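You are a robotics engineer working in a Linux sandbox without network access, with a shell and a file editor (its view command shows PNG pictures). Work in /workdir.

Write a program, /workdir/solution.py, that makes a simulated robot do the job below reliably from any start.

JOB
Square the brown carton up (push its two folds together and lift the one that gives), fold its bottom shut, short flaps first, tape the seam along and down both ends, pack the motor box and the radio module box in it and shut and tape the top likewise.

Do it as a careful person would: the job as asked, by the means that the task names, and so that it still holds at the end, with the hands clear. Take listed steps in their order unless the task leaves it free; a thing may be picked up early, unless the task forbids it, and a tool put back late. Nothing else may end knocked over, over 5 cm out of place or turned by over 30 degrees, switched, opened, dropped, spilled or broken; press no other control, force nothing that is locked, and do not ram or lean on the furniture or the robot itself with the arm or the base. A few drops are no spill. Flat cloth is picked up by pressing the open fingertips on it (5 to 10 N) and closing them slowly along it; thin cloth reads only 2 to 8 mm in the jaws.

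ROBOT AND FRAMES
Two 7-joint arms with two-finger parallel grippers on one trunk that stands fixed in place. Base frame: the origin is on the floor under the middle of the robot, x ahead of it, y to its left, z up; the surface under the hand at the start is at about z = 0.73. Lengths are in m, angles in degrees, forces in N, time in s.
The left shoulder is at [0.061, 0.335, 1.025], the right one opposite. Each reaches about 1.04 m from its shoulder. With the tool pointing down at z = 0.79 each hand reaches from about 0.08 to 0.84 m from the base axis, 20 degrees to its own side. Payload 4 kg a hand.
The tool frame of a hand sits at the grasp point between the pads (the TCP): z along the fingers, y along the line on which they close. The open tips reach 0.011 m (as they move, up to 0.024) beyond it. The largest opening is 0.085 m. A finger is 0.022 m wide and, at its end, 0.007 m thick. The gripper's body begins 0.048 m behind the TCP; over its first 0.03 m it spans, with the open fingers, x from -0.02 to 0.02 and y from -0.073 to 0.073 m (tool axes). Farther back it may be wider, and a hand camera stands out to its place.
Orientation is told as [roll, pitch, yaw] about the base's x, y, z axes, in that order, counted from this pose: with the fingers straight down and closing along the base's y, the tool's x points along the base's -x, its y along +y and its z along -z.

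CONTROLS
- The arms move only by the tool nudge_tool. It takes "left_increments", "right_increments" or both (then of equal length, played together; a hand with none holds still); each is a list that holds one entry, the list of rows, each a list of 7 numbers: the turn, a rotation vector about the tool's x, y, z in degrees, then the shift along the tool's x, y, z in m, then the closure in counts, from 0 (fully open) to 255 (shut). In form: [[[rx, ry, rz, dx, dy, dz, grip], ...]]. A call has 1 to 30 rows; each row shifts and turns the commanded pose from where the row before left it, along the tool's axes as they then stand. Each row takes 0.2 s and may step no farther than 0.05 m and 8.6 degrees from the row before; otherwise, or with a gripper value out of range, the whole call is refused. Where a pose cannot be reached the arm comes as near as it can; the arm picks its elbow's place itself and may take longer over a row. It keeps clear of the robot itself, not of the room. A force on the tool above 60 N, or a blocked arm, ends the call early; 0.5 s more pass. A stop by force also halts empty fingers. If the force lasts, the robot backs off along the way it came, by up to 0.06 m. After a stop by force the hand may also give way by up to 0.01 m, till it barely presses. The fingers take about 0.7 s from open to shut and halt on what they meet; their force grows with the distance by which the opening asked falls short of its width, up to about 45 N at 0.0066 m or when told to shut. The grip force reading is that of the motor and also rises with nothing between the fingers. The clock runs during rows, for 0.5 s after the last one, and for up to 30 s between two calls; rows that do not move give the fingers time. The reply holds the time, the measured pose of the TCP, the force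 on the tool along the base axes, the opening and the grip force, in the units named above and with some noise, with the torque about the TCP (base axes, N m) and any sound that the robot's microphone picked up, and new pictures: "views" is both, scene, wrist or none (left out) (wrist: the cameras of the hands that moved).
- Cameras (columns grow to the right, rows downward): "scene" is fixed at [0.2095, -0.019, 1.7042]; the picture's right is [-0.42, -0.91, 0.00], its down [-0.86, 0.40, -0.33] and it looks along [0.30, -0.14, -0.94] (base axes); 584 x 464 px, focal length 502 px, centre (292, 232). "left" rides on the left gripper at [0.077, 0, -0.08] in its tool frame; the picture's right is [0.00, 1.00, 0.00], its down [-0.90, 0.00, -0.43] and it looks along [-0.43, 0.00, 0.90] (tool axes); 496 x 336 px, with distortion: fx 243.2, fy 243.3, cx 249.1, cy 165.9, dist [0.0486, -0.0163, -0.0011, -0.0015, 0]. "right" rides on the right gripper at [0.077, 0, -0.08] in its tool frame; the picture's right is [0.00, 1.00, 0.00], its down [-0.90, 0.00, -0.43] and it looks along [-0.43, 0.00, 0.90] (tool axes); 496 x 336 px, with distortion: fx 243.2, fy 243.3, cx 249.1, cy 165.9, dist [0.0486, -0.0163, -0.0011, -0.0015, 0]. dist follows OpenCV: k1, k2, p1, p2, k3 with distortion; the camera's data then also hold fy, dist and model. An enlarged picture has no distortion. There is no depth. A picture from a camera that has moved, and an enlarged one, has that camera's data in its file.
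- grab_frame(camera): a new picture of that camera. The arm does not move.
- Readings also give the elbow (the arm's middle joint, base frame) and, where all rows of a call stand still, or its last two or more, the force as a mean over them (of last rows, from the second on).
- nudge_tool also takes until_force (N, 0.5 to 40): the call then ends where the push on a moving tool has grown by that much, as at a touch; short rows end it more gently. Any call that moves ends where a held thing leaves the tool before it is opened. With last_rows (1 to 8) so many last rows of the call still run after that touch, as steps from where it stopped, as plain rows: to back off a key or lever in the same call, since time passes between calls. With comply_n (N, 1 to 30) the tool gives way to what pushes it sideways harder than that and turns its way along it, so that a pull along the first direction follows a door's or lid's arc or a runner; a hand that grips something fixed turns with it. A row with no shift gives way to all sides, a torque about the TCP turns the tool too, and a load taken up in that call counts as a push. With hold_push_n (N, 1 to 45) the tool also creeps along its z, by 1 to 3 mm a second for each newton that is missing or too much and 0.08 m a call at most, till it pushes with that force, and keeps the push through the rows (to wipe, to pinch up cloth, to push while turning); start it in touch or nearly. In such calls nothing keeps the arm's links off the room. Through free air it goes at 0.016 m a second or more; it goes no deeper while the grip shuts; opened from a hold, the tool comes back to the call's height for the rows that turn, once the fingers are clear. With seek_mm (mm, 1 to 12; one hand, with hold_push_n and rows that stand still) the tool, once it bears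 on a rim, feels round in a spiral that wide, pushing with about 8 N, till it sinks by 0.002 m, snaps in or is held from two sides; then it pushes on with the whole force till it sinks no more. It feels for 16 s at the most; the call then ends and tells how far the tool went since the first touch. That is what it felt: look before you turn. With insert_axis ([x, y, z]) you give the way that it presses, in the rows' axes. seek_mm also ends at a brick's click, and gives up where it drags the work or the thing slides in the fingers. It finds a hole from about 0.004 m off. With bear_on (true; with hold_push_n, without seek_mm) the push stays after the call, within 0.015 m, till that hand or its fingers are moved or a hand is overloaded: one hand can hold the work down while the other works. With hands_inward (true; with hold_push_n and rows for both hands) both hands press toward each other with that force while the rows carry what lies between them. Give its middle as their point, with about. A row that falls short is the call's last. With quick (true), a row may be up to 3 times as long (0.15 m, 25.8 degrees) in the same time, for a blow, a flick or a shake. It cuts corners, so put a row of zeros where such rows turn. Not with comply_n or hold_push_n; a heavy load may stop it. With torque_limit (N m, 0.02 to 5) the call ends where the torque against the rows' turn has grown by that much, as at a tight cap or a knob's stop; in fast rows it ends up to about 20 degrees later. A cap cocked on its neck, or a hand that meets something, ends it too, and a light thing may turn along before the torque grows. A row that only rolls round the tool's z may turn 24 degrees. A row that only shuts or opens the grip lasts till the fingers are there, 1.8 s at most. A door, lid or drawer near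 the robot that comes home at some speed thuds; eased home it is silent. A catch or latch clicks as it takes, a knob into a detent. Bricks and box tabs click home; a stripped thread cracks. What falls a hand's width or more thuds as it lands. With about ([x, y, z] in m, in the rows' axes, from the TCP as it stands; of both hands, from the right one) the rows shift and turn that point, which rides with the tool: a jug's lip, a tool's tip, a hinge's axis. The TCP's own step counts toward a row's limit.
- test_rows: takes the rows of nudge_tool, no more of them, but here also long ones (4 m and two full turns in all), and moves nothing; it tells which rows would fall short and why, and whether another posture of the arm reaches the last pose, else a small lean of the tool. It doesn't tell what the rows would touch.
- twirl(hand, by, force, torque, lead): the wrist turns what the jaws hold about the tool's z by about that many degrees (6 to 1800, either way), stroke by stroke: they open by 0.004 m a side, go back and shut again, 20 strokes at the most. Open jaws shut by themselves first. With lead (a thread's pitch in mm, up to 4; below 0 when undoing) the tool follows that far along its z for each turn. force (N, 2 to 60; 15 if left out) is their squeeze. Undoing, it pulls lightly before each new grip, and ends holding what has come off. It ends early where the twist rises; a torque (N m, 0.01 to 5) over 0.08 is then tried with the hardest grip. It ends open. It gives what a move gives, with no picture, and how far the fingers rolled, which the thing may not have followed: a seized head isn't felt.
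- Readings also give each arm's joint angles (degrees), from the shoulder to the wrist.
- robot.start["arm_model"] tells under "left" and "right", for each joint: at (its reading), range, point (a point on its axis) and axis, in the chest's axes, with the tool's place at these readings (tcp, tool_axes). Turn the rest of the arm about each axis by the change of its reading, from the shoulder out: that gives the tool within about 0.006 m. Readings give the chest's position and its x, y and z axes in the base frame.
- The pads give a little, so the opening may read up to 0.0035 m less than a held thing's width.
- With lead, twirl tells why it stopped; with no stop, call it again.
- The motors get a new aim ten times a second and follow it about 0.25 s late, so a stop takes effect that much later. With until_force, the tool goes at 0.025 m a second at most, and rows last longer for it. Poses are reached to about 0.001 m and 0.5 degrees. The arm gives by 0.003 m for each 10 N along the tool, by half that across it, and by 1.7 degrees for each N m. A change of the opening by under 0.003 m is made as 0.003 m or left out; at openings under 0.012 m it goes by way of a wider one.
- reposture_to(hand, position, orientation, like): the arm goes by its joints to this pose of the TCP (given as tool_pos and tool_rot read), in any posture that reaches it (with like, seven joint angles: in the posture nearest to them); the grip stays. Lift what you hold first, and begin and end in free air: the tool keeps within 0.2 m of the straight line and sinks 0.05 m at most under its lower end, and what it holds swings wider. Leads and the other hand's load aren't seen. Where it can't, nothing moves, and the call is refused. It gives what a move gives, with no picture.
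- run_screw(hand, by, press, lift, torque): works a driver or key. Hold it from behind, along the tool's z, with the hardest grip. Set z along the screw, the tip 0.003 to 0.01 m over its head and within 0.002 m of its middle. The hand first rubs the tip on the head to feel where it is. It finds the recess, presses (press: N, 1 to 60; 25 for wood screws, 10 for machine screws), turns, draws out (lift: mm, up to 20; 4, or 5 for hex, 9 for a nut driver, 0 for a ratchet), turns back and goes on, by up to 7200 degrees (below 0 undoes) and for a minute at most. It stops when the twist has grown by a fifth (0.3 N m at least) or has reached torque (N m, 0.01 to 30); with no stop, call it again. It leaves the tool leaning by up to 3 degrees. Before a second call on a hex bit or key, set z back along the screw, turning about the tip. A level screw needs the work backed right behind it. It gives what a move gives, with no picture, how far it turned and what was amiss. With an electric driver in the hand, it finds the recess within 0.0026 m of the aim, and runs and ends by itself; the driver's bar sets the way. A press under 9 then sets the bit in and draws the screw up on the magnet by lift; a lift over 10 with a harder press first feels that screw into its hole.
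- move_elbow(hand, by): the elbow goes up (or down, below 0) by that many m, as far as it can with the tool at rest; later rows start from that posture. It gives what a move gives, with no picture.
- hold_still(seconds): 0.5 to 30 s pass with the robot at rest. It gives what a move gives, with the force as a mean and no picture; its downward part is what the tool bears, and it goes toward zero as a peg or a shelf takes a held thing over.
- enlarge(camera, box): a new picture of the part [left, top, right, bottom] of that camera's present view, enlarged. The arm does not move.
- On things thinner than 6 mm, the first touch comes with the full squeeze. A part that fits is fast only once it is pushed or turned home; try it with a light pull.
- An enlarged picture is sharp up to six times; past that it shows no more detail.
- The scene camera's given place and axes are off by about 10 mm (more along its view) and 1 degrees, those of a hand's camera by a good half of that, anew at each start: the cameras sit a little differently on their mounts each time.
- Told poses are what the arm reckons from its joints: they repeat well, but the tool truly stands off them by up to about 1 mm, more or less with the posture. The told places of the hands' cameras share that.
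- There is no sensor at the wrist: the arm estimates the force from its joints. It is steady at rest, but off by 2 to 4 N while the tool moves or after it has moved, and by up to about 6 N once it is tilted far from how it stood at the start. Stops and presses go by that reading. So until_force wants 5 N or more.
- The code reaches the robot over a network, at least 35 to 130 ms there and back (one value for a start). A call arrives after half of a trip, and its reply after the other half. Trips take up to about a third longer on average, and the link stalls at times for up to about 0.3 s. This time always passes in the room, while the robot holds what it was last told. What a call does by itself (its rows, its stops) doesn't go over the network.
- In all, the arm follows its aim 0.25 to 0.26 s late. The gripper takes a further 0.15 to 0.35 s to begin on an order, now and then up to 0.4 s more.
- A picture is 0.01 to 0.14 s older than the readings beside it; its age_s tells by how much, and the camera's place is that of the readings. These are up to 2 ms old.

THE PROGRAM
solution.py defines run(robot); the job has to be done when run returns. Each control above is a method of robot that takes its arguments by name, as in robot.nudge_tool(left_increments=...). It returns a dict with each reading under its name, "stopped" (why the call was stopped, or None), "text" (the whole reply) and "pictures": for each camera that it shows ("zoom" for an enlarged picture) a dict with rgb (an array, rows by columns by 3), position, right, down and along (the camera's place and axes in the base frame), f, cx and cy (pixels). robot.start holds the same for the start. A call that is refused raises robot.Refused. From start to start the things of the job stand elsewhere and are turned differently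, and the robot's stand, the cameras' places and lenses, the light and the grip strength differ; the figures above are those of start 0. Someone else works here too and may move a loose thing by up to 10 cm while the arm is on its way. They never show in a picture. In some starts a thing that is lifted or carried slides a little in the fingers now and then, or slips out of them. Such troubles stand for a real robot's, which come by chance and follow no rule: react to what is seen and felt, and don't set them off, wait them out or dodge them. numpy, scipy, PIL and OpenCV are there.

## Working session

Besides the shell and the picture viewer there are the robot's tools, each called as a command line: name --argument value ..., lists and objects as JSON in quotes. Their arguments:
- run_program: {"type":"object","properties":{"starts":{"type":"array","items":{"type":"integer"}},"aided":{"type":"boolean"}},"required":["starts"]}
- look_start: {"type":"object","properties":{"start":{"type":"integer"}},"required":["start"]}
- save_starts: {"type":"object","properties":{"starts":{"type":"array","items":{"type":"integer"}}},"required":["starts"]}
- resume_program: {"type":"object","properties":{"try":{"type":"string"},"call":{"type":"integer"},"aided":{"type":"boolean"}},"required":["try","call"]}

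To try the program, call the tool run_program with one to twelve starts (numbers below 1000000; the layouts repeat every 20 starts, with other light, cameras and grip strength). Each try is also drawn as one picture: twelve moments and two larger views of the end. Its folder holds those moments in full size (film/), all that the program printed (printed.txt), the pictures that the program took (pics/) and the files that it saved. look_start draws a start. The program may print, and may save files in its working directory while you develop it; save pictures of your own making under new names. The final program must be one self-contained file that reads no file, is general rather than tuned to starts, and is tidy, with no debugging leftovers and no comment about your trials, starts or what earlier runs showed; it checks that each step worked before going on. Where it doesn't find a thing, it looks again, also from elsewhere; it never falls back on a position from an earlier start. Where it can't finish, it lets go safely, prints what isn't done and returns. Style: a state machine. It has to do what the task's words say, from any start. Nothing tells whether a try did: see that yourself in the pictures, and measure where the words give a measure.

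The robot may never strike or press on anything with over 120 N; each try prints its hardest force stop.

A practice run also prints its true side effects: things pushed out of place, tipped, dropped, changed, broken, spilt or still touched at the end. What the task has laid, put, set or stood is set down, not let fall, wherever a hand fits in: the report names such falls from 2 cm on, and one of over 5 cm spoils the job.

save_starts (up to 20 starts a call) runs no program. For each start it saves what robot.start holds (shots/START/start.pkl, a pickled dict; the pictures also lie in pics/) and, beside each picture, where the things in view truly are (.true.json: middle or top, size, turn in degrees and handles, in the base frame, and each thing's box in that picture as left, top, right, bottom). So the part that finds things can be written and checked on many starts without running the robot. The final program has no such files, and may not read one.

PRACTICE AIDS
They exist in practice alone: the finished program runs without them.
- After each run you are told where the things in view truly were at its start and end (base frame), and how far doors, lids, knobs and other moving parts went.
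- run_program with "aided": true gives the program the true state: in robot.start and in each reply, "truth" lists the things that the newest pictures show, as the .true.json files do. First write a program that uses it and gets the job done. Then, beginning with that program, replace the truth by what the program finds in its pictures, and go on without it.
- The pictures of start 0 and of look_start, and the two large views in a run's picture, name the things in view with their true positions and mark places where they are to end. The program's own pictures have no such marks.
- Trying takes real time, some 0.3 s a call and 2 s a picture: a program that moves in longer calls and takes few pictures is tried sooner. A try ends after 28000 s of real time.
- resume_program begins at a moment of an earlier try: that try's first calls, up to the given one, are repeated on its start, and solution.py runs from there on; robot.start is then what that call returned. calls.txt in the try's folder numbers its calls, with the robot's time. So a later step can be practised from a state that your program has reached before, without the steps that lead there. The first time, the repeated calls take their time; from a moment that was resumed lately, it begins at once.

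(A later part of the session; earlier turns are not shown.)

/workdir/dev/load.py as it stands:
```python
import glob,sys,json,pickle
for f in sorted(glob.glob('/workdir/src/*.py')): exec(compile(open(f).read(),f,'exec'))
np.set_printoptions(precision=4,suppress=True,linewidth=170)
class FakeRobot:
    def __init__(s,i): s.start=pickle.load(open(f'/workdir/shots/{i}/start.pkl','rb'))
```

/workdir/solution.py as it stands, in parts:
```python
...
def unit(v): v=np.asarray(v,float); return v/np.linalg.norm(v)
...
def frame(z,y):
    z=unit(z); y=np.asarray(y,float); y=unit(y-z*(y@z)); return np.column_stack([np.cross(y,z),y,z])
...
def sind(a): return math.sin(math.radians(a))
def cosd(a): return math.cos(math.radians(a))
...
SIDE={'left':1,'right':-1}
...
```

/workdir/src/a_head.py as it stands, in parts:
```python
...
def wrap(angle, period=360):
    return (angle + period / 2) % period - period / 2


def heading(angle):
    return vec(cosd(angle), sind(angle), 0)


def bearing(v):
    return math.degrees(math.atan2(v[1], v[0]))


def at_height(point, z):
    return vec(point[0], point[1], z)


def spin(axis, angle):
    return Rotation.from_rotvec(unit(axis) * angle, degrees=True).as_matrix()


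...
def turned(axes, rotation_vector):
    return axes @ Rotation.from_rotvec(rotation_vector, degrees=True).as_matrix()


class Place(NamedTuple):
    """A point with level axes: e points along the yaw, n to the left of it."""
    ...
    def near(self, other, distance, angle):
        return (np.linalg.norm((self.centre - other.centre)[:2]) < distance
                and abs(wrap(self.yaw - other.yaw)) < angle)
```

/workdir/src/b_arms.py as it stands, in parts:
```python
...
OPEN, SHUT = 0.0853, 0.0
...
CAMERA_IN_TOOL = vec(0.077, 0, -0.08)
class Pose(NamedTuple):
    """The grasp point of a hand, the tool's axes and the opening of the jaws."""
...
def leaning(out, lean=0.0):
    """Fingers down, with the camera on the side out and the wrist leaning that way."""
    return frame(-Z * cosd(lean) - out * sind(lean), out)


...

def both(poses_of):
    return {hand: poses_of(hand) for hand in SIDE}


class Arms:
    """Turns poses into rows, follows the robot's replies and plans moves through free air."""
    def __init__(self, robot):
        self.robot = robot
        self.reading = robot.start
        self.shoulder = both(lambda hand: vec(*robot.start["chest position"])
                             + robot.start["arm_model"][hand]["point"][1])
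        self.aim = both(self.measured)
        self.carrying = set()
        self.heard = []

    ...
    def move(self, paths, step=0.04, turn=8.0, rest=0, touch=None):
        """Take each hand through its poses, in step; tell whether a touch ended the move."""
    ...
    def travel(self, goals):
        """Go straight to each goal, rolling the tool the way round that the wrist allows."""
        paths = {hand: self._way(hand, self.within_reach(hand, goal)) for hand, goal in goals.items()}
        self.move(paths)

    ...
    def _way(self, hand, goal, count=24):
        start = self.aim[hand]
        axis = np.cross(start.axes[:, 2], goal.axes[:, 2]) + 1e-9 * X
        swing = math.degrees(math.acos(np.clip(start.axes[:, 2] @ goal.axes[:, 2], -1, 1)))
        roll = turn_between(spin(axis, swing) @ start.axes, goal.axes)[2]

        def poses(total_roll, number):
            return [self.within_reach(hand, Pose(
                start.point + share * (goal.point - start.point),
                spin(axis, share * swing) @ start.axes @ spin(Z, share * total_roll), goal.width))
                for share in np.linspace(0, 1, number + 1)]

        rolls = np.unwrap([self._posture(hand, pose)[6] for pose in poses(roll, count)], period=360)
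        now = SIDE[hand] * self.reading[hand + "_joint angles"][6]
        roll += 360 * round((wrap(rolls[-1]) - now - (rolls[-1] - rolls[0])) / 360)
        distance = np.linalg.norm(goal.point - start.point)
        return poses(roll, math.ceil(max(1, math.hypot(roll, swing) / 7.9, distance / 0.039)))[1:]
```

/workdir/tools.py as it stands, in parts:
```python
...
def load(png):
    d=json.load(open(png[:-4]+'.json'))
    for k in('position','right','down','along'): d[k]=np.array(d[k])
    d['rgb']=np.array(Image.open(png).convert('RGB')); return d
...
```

```bash
cd /workdir/src; python3 - <<'E'
s=open('b_arms.py').read()
old=s[s.index("        now = SIDE[hand]"):s.index("        distance = np.linalg.norm(goal.point")]
s=s.replace(old,'''        now = SIDE[hand] * self.reading[hand + "_joint angles"][6]
        end = now + wrap(rolls[0] - now) / 2 + rolls[-1] - rolls[0]
        roll -= 360 * round(end / 360)
''')
s=s.replace('''def both(poses_of):''','''def viewing(target, out, slant, distance):
    """The pose whose camera sees the target, clear of the fingers, from the side out."""
    axes = leaning(out, slant - 12)
    eye = target + distance * (out * sind(slant) + Z * cosd(slant))
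    return Pose(eye - axes @ CAMERA_IN_TOOL, axes, OPEN)


def both(poses_of):''')
open('b_arms.py','w').write(s)
E
cat > c_vision.py <<'E'
# --------------------------------------------------------------------------------- vision

# Ranges of log(red / green) and log(green / blue), with the table taken as white.
COLOURS = {
    "card": ((0.11, 0.33), (0.16, 0.52)),
    "tape": ((0.33, 0.51), (0.40, 0.80)),
    "roll": ((0.30, 0.52), (0.52, 1.20)),
    "orange": ((0.49, 0.80), (0.48, 1.20)),
    "red": ((0.52, 2.00), (-0.15, 0.45)),
    "green": ((-0.80, -0.11), (0.00, 0.40)),
    "blue": ((-0.90, -0.08), (-1.20, -0.20)),
}
# Spread of a camera's error: shift (3), turn (3) and relative focal length.
CAMERA_SPREAD = vec(0.006, 0.006, 0.006, 0.7, 0.7, 0.7, 0.002)


class Camera:
    """What has been learnt about one hand camera: its white and the error of its mount."""

    def __init__(self, picture):
        rgb = cv2.GaussianBlur(picture["rgb"].astype(np.float32), (0, 0), 1.5).reshape(-1, 3) + 4
        grey = np.abs(np.diff(np.log(rgb), axis=1)).max(axis=1) < 0.2
        bright = rgb.sum(axis=1) > np.median(rgb[grey].sum(axis=1))
        self.white = np.median(rgb[grey & bright], axis=0)
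        self.error = np.zeros(7)


class View:
    """One picture, free of distortion and colour cast, with the pose it was taken from."""

    def __init__(self, picture, camera):
        self.camera = camera
        self.focal = vec(picture["f"], picture.get("fy", picture["f"]))
        self.middle = vec(picture["cx"], picture["cy"]) - 0.5
        self.position = vec(*picture["position"])
        self.axes = frame(vec(*picture["along"]), vec(*picture["right"]))
        matrix = np.vstack([np.column_stack([np.diag(self.focal), self.middle]), Z])
        rgb = cv2.undistort(picture["rgb"], matrix, vec(*picture.get("dist", [0] * 5)))
        self.rgb = (rgb.astype(np.float32) + 4) / camera.white
        self.size = vec(*rgb.shape[1::-1])
        smooth = cv2.GaussianBlur(self.rgb, (0, 0), 0.8)
        self.chroma = -np.diff(np.log(smooth), axis=2)
        self.light = smooth.mean(axis=2)
        fingers = (np.abs(self.chroma).max(axis=2) < 0.14) & (self.light < 0.5)
        fingers[:int(0.58 * len(rgb))] = False
        self.hidden = cv2.dilate((fingers | (rgb.max(axis=2) == 0)).astype(np.uint8), np.ones((5, 5)))

    def mask(self, colours):
        found = np.zeros(self.light.shape, bool)
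        for colour in colours:
            low, high = np.transpose(COLOURS[colour])
            found |= ((self.chroma > low) & (self.chroma < high)).all(axis=2)
        return cv2.morphologyEx((found & (self.light > 0.1)).astype(np.uint8), cv2.MORPH_OPEN,
                                np.ones((3, 3)))

    def _true(self):
        error = self.camera.error
        return (self.position + self.axes @ error[:3], turned(self.axes, error[3:6]),
                self.focal * (1 + error[6]))

    def project(self, points):
        position, axes, focal = self._true()
        seen = (points - position) @ axes
        return seen[..., :2] / np.maximum(seen[..., 2:], 0.01) * focal + self.middle

    def rays(self, pixels):
        position, axes, focal = self._true()
        return position, np.column_stack([(pixels - self.middle) / focal, np.ones(len(pixels))]) @ axes.T

    def on_level(self, pixels, z):
        position, rays = self.rays(pixels)
        return position + rays * (z - position[2]) / np.minimum(rays[:, 2:], -0.01)

    def sample(self, image, pixels, outside=0.0):
        """Values of an image at these pixels, which may lie between its own."""
        grid = pixels.reshape(-1, pixels.shape[-2], 2).astype(np.float32)
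        values = cv2.remap(image.astype(np.float32), grid, None, cv2.INTER_LINEAR, borderValue=outside)
        return values.reshape(pixels.shape[:-1] + image.shape[2:])

    def patches(self, colours, z):
        """Middle and area, on the level z, of each patch of these colours, largest first."""
        found = []
        joined = cv2.morphologyEx(self.mask(colours), cv2.MORPH_CLOSE, np.ones((5, 5)))
        for contour in cv2.findContours(joined, cv2.RETR_EXTERNAL, cv2.CHAIN_APPROX_SIMPLE)[0]:
            rim = self.on_level(contour[:, 0].astype(float), z)[:, :2].astype(np.float32)
            moments = cv2.moments(rim)
            if moments["m00"] > 1e-4 and np.abs(rim).max() < 1.3:
                found.append(Patch(moments["m00"], vec(moments["m10"] / moments["m00"],
                                                       moments["m01"] / moments["m00"], z), rim))
        return sorted(found, key=lambda patch: -patch.area)


class Patch(NamedTuple):
    area: float
    middle: np.ndarray
    rim: np.ndarray


class Outline:
    """Points on the outline of convex solids in one view, each tied to two of their corners."""

    def __init__(self, view, solids, spacing=4.0):
        self.view = view
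        cover = np.zeros(view.light.shape, np.uint8)
        ends, shares, normals, first = [], [], [], 0
        for solid in solids:
            pixels = view.project(solid).clip(-3000, 3000)
            hull = cv2.convexHull(pixels.astype(np.float32), returnPoints=False)[:, 0]
            cv2.fillConvexPoly(cover, np.round(pixels[hull] * 16).astype(np.int32), 1, shift=4)
            for start, end in zip(hull, np.roll(hull, -1)):
                edge = pixels[end] - pixels[start]
                count = round(min(np.linalg.norm(edge), 600) / spacing)
                if count:
                    ends += [(first + start, first + end)] * count
                    shares += list((np.arange(count) + 0.5) / count)
                    normals += [unit(vec(edge[1], -edge[0]))] * count
            first += len(solid)
        self.ends = np.array(ends, int).reshape(-1, 2)
        self.shares, self.normals = np.array(shares)[:, None], np.array(normals).reshape(-1, 2)
        self.pixels = self._project(solids)
        if len(ends):
            beyond = self.pixels[:, None] + self.normals[:, None] * vec(2.5, 4.5)[:, None]
            self._keep((view.sample(cover, beyond) + view.sample(view.hidden, beyond, 1)).max(axis=1) < 0.3)

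    def _project(self, solids):
        corners = np.vstack(solids)[self.ends]
        return self.view.project(corners[:, 0] + self.shares * (corners[:, 1] - corners[:, 0]))

    def _keep(self, kept):
        self.ends, self.shares = self.ends[kept], self.shares[kept]
        self.normals, self.pixels = self.normals[kept], self.pixels[kept]

    def snap(self, mask, reach):
        """Move each point to the nearby rim of the mask; drop those that find none."""
        if not len(self.pixels):
            return
        steps = np.arange(-reach - 3, reach + 3.25, 0.5)
        inside = self.view.sample(mask, self.pixels[:, None] + self.normals[:, None] * steps[:, None])
        windows = np.lib.stride_tricks.sliding_window_view(inside, 13, axis=1)
        fall = windows @ np.sign(np.arange(6, -7, -1)) / 6
        best = np.argmax(fall - 0.15 * np.abs(steps[6:-6]) / reach, axis=1)
        self.pixels = self.pixels + self.normals * steps[6:-6][best, None]
        for _ in range(2):
            across = self.pixels[:, None] + self.normals[:, None] * np.arange(-2.5, 2.75, 0.5)[:, None]
            colours = self.view.sample(self.view.rgb, across)
            colours -= colours[:, -1:]
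            share = np.einsum("ijk,ik->ij", colours, colours[:, 0])
            share = (share / (share[:, :1] + 1e-6)).clip(0, 1)
            self.pixels = self.pixels + self.normals * (0.5 * share.sum(axis=1, keepdims=True) - 2.75)
        self._keep(fall.max(axis=1) > 0.65)

    def misses(self, solids):
        return np.sum((self._project(solids) - self.pixels) * self.normals, axis=1)


def search(views, colours, shape, centre, yaws, radius):
    """The place on a grid at which the corners of the shape fall best on these colours."""
    corners = np.vstack(shape)
    corners = np.vstack([corners, (corners + np.roll(corners, 1, axis=0)) / 2])
    corners = corners[np.linspace(0, len(corners) - 1, min(len(corners), 90)).astype(int)]
    steps = np.linspace(-radius, radius, 2 * math.ceil(radius / 0.008) + 1)
    centres = centre + np.array([(x, y, 0) for x in steps for y in steps])
    gaps = [cv2.distanceTransform(1 - view.mask(colours), cv2.DIST_L2, 3).clip(0, 15) for view in views]
    gaps = [np.where(view.hidden, np.minimum(gap, 3), gap) for view, gap in zip(views, gaps)]
    costs = np.array([sum(view.sample(gap, view.project(centres[:, None] + corners @ spin(Z, yaw).T), 4)
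                          for view, gap in zip(views, gaps)).mean(axis=1) for yaw in yaws])
    turn, index = np.unravel_index(costs.argmin(), costs.shape)
    return Place(centres[index], yaws[turn])


def fit(views, colours, solids_of, guess, spread, calibrate=False):
    """Fit solids_of(values) to the views; give the values and the share of the outline that fits.

    With calibrate, the errors of the views' cameras are fitted along with the values.
    """
    cameras = list(dict.fromkeys(view.camera for view in views)) if calibrate else []
    masks = [view.mask(colours) for view in views]
    prior = np.concatenate([guess] + [np.zeros(7)] * len(cameras))
    spread = np.concatenate([spread] + [CAMERA_SPREAD] * len(cameras))
    state = (np.concatenate([guess] + [camera.error for camera in cameras]) - prior) / spread

    def solids(state):
        values = prior + state * spread
        for camera, error in zip(cameras, values[len(guess):].reshape(-1, 7)):
            camera.error = error
        return solids_of(values[:len(guess)])

    def misses(state):
        now = solids(state)
        return np.concatenate([outline.misses(now) for outline in outlines] + [state])

    for reach in (14, 10, 6, 4, 3):
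        outlines = [Outline(view, solids(state)) for view in views]
        expected = sum(len(outline.pixels) for outline in outlines)
        for outline, mask in zip(outlines, masks):
            outline.snap(mask, reach)
        state = least_squares(misses, state, loss="cauchy", f_scale=reach / 5, max_nfev=12).x
    good = np.sum(np.abs(misses(state)[:-len(state)]) < 1.5)
    return (prior + state * spread)[:len(guess)], good / max(expected, 25)


E
cat > d_models.py <<'E'
# --------------------------------------------------------------------------------- things

CARD = 0.0035
HALF_LENGTH, HALF_WIDTH = 0.1, 0.07
FLAP = 0.070
# From the middle of the carton's height to the creases of its long and short flaps.
LONG_CREASE, SHORT_CREASE = 0.0485, 0.0445
HALF_HEIGHT = 0.05
CARTON_COLOURS = ("card", "tape")
CORNER_SIGNS = np.array([(x, y, z) for x in (-1, 1) for y in (-1, 1) for z in (-1, 1)])


def block(middle, *half_edges):
    return middle + CORNER_SIGNS @ np.array(half_edges)


def placed(shape, x, y, yaw):
    axes = spin(Z, yaw)
    return [solid @ axes.T + vec(x, y, TABLE) for solid in shape]


def carton_panels(shear, upper, lower):
    """Walls and flaps around the z axis; upper and lower give each end's four flap angles.

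    The walls come in the order right, far, left, near. A square carton has a shear of 90.
    """
    length, width = HALF_LENGTH * X, HALF_WIDTH * heading(shear)
    panels = []
    for index, (middle, half) in enumerate(((-width, length), (length, width),
                                            (width, -length), (-length, -width))):
        out = unit(np.cross(half, Z))
        middle = middle + CARD / 2 * out
        crease = SHORT_CREASE if index % 2 else LONG_CREASE
        panels.append(block(middle, half, CARD / 2 * out, crease * Z))
        for up, angle in ((Z, upper[index]), (-Z, lower[index])):
            flap = FLAP / 2 * (up * cosd(angle) - out * sind(angle))
            panels.append(block(middle + crease * up + flap, half - 0.002 * unit(half), flap,
                                CARD / 2 * (out * cosd(angle) + up * sind(angle))))
    return panels


def standing_carton(upright, flaps=(0, 0, 0, 0)):
    """The carton on its shut bottom, or upside down on the edges of its open top flaps."""
    middle = HALF_HEIGHT if upright else LONG_CREASE + FLAP
    return [panel + middle * Z for panel in carton_panels(90, flaps, [90 * upright] * 4)]


def flat_carton():
    """The carton as it comes: x along its creases, with the short panel on top at -x."""
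    axes = np.column_stack([X, Z, -Y])
    return [panel @ axes.T + (CARD + HALF_WIDTH * sind(2)) * Z
            for panel in carton_panels(2, [0] * 4, [0] * 4)]


def lying_carton(shear=90):
    """The opened carton on a short wall, with x along the tube."""
    axes = np.column_stack([Z, -Y, X]) @ spin(Z, 90 - shear)
    return [panel @ axes.T + (CARD + HALF_LENGTH * sind(shear)) * Z
            for panel in carton_panels(shear, [0] * 4, [0] * 4)]


def box_shape(size):
    return [block(size[2] / 2 * Z, *np.diag(size) / 2)]


E
cat > /workdir/dev/collect.py <<'E'
import json
def run(robot):
    a=Arms(robot); log=[]
    def snap(tag,hands=SIDE):
        for h in hands:
            r=robot.grab_frame(camera=h); log.append((tag,h,r['pictures'][h],r.get('truth')))
        print(tag,[[int(q) for q in a.reading[h+'_joint angles']] for h in SIDE])
        return r
    def side(h,t,off): return heading(bearing(a.shoulder[h]-t)+SIDE[h]*off)
    try:
        for x,y,sl in((0.42,0.36,14),(0.45,0.14,14)):
            T=both(lambda h:vec(x,SIDE[h]*y-0.08,TABLE))
            a.travel(both(lambda h:viewing(T[h],side(h,T[h],45),sl,0.45))); a.move({'left':a.aim['left']},rest=1); snap('survey')
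        tr={t['name']:t for l in log for t in l[3]} if not isinstance(log[0][3],dict) else {t['name']:t for l in log for t in l[3]['things']}
        t=tr['brown carton']; c=at_height(vec(*t['centre'])+0.07*heading(t['yaw']),TABLE)
        for h in SIDE:
            o='left' if h=='right' else 'right'
            a.travel({o:Pose(vec(0.35,SIDE[o]*0.48,1.1),leaning(heading(-SIDE[o]*120)),OPEN)})
            for off,sl in((60,12),(140,5),(220,12),(300,25)):
                a.travel({h:viewing(c,side(h,c,off),sl,0.34)}); a.move({h:a.aim[h]},rest=1); snap('cal',[h])
        a.travel({'left':Pose(vec(0.35,0.48,1.1),leaning(heading(-120)),OPEN)})
        g=tr['red tape gun']; gc=vec(*g['centre'])
        for dx,d in((-0.03,0.33),(-0.03,0.22)):
            a.travel({'right':viewing(gc+dx*heading(g['yaw']),heading(g['yaw']),12,d)}); a.move({'right':a.aim['right']},rest=1); snap('gun',['right'])
        for y in(-0.3,-0.2):
            T=both(lambda h:vec(0.72,y+(0.35 if h=='left' else 0),0.8))
            a.travel(both(lambda h:viewing(T[h],heading(180+SIDE[h]*(10 if h=='left' else 30)),35,0.45))); a.move({'left':a.aim['left']},rest=1); snap('leaf')
        a.travel({'right':Pose(vec(0.35,-0.48,1.1),leaning(heading(120)),OPEN)})
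        for n in('motor box','radio module box'):
            m=tr[n]; a.travel({'left':Pose(at_height(m['centre'],0.88),leaning(heading(wrap(m['yaw'],180))),OPEN)}); a.move({'left':a.aim['left']},rest=1); snap(n,['left'])
    except Setback as e: print('SETBACK',e,a.reading['text'])
    import pickle; pickle.dump(log,open('log.pkl','wb'))
E
cd /workdir; cat > mk.sh <<'E'
#!/bin/bash
cd /workdir; cat src/*.py "$@" > solution.py; python3 -m py_compile solution.py
E
chmod +x mk.sh; ./mk.sh dev/collect.py; du -sh runs; df -h /workdir | tail -1
```

```text
318M	runs
/dev/vda        252G  1.7G   80G   3% /
```

run_program --starts '[1]' --aided true

```text
start 1: the program ran to its end; ended at 82 s after 57 calls; force stops 0; side effects: none; picture: runs/044_start1/film.png
truly, at the start (base frame, m): brown carton middle [0.312, -0.16, 0.732], turned -69.0 degrees; motor box middle [0.538, 0.138, 0.75], turned -90.0 degrees; brown carton inside top [0.273, -0.176, 0.803], turned -69.0 degrees; radio module box middle [0.466, -0.011, 0.746], turned 156.0 degrees; brown carton back top flap middle [0.441, -0.26, 0.741], turned to 0.0 degrees (shut 90.0, open 0.0); brown carton back wall middle [0.363, -0.291, 0.741], turned to 178.0 degrees (shut 90.0, open 0.0); carton leaflet middle [0.718, -0.246, 0.863], turned -97.0 degrees; red tape gun middle [0.393, -0.533, 0.759], turned 20.0 degrees; brown carton back bottom flap middle [0.285, -0.321, 0.741], turned to 0.0 degrees (shut 90.0, open 0.0); brown carton front top flap middle [0.39, -0.13, 0.732], turned to 0.0 degrees (shut 90.0, open 0.0); folded orange t-shirt middle [0.39, 0.318, 0.761], turned -89.0 degrees; brown carton left top flap middle [0.376, -0.103, 0.738], turned to 0.0 degrees (shut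 90.0, open 0.0); folded orange t-shirt middle [0.393, 0.322, 0.74], turned -91.0 degrees; brown carton left wall middle [0.301, -0.132, 0.738], turned to 2.0 degrees (shut 90.0, open 0.0); brown carton front bottom flap middle [0.234, -0.191, 0.732], turned to 0.0 degrees (shut 90.0, open 0.0); brown carton left bottom flap middle [0.227, -0.161, 0.738], turned to 0.0 degrees (shut 90.0, open 0.0)
truly, at the end (base frame, m): brown carton middle [0.312, -0.16, 0.732], turned -69.0 degrees; motor box middle [0.538, 0.138, 0.75], turned -90.0 degrees; brown carton inside top [0.273, -0.176, 0.803], turned -69.0 degrees; radio module box middle [0.466, -0.011, 0.746], turned 156.0 degrees; brown carton left top flap middle [0.376, -0.103, 0.738], turned to 0.0 degrees (shut 90.0, open 0.0); brown carton front top flap middle [0.39, -0.13, 0.732], turned to 0.0 degrees (shut 90.0, open 0.0); brown carton left wall middle [0.301, -0.132, 0.738], turned to 2.0 degrees (shut 90.0, open 0.0); brown carton back top flap middle [0.441, -0.26, 0.741], turned to 0.0 degrees (shut 90.0, open 0.0); brown carton right top flap middle [0.448, -0.29, 0.734], turned to -0.0 degrees (shut 90.0, open 0.0); brown carton left bottom flap middle [0.227, -0.161, 0.738], turned to 0.0 degrees (shut 90.0, open 0.0); brown carton front bottom flap middle [0.234, -0.191, 0.732], turned to 0.0 degrees (shut 90.0, open 0.0); brown carton back wall middle [0.363, -0.291, 0.741], turned to 178.0 degrees (shut 90.0, open 0.0); carton leaflet middle [0.718, -0.246, 0.863], turned -97.0 degrees; red tape gun middle [0.393, -0.533, 0.759], turned 20.0 degrees; folded orange t-shirt middle [0.39, 0.318, 0.761], turned -89.0 degrees; folded orange t-shirt middle [0.393, 0.322, 0.74], turned -91.0 degrees
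truly, parts that move: brown carton back top flap turns from 90 (shut) to 0 (open) degrees: 0 at the start, 0 to 0 on the way, 0 at the end; brown carton back wall turns from 90 (shut) to 0 (open) degrees: 178 at the start, 178 to 178 on the way, 178 at the end; brown carton back bottom flap turns from 90 (shut) to 0 (open) degrees: 0 at the start, 0 to 0 on the way, 0 at the end; brown carton front top flap turns from 90 (shut) to 0 (open) degrees: 0 at the start, 0 to 0 on the way, 0 at the end; brown carton left top flap turns from 90 (shut) to 0 (open) degrees: 0 at the start, 0 to 0 on the way, 0 at the end; brown carton left wall turns from 90 (shut) to 0 (open) degrees: 2 at the start, 2 to 2 on the way, 2 at the end; brown carton front bottom flap turns from 90 (shut) to 0 (open) degrees: 0 at the start, 0 to 0 on the way, 0 at the end; brown carton left bottom flap turns from 90 (shut) to 0 (open) degrees: 0 at the start, 0 to 0 on the way, 0 at the end
survey [[-5, 4, -19, 94, 2, 80, 129], [-3, 4, 10, 93, 0, 80, 132]]
survey [[17, 21, -31, 75, 12, 85, 122], [14, 9, -6, 88, 2, 81, 130]]
cal [[52, 50, -31, 45, 23, 88, 109], [-12, 1, 15, 94, 0, 83, 148]]
cal [[49, 39, -18, 64, 6, 72, 39], [-12, 1, 15, 94, 0, 83, 148]]
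cal [[64, 45, 1, 49, -1, 85, -39], [-12, 1, 15, 94, 0, 83, 148]]
cal [[60, 39, 15, 64, -23, 74, -99], [-12, 1, 15, 94, 0, 83, 148]]
cal [[0, 1, 29, 95, 0, 83, 148], [11, 3, -8, 115, 0, 61, 122]]
cal [[0, 1, 29, 95, 0, 83, 148], [5, -3, -3, 123, -7, 55, 56]]
cal [[0, 1, 29, 95, 0, 83, 148], [10, 2, -11, 116, 0, 61, -40]]
cal [[0, 1, 29, 95, 0, 83, 148], [-2, -1, 1, 122, -15, 57, -86]]
gun [[0, 1, 29, 95, 0, 83, 148], [-21, 10, 17, 103, -3, 66, 60]]
gun [[0, 1, 29, 95, 0, 83, 148], [-26, 18, 16, 116, -7, 45, 67]]
leaf [[41, 27, 2, 60, 16, 77, 129], [11, 20, -16, 72, 25, 75, 120]]
leaf [[33, 18, 5, 73, 13, 70, 138], [23, 27, -17, 62, 28, 83, 110]]
motor box [[31, 37, 15, 86, -11, 57, 77], [-23, 1, 4, 94, 0, 83, 147]]
radio module box [[58, 41, 32, 84, -23, 61, 2], [-23, 1, 4, 94, 0, 83, 147]]
```

```bash
cd /workdir; cat >> dev/load.py <<'E'
from PIL import Image
def save(im,f='/workdir/view/m.png'): Image.fromarray(im).save(f)
def things(t): return t['things'] if isinstance(t,dict) else t
def overlay(view,solids=None,colours=None,scale=2,reach=3):
    im=cv2.resize((view.rgb*170).clip(0,255).astype(np.uint8),None,fx=scale,fy=scale,interpolation=cv2.INTER_CUBIC)
    if solids is not None:
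        o=Outline(view,solids)
        for p in o.pixels: cv2.circle(im,tuple(np.round((p+0.5)*scale-0.5).astype(int)),1,(255,0,255),-1)
        o.snap(view.mask(colours),reach)
        for p,m in zip(o.pixels,o.misses(solids)): cv2.circle(im,tuple(np.round((p+0.5)*scale-0.5).astype(int)),1,(0,255,0) if abs(m)<1.5 else (0,0,255),-1)
    return im
def grid(ims,cols):
    ims=list(ims)+[np.zeros_like(ims[0])]*(-len(ims)%cols)
    return np.vstack([np.hstack(ims[i:i+cols]) for i in range(0,len(ims),cols)])
def load_log(run):
    log=pickle.load(open(f'/workdir/runs/{run}/log.pkl','rb')); cams={}; out=[]; tr={}
    for tag,h,pic,t in log:
        if h not in cams: cams[h]=Camera(pic)
        out.append((tag,h,View(pic,cams[h]))); tr.update({x['name']:x for x in things(t or [])})
    return out,cams,tr
E
cat > dev/t1.py <<'E'
exec(open('/workdir/dev/load.py').read())
import time
for run in sys.argv[1:]:
    L,cams,tr=load_log(run); t=tr['brown carton']; c=vec(*t['centre'])+0.07*heading(t['yaw'])
    V=[v for tag,h,v in L if tag=='cal']; shape=flat_carton(); t0=time.time()
    p=V[0].patches(['card'],TABLE)[0]; pl=search(V[:1],['card'],shape,p.middle,np.arange(-180,0,4),0.03); t1=time.time()
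    x,q=fit(V,['card'],lambda v:placed(shape,*v),vec(*pl.centre[:2],pl.yaw),vec(0.05,0.05,10),True)
    print(run,p.area,pl,x,round(q,2),'err',((x[:2]-c[:2])*1000).round(1),round(x[2]-t['yaw'],1),'time',t1-t0,time.time()-t1)
    for h in cams: print(h,(cams[h].error*[1000,1000,1000,1,1,1,1000]).round(2))
    S=placed(shape,*x)
    for v in V:
        o=Outline(v,S); o.snap(v.mask(['card']),3); m=o.misses(S); print('  %d %.2f %.2f'%(len(m),np.median(m),m.std()),end='')
    print()
save(grid([overlay(v,S,['card'],1) for v in V]+[overlay(v,scale=1) for tag,h,v in L if tag in('gun','leaf')][:4],3))
E
python3 dev/t1.py 044_start1
```

```text
044_start1 0.07860049571303757 Place(centre=array([ 0.3416, -0.2227,  0.73  ]), yaw=np.int64(-68)) [  0.3377  -0.2256 -69.5556] 0.9 err [ 0.6 -0.3] -0.6 time 0.025502681732177734 0.5828936100006104
left [-0.27 -1.59  0.22  0.13 -0.58  0.87  0.22]
right [ 5.5   0.58 -1.73  0.09 -0.08  1.68 17.21]
  267 -0.02 0.80  248 -0.02 0.87  208 -0.03 0.76  253 0.04 0.78  227 -0.12 0.78  246 0.09 0.83  206 0.00 0.94  223 -0.03 0.98
```

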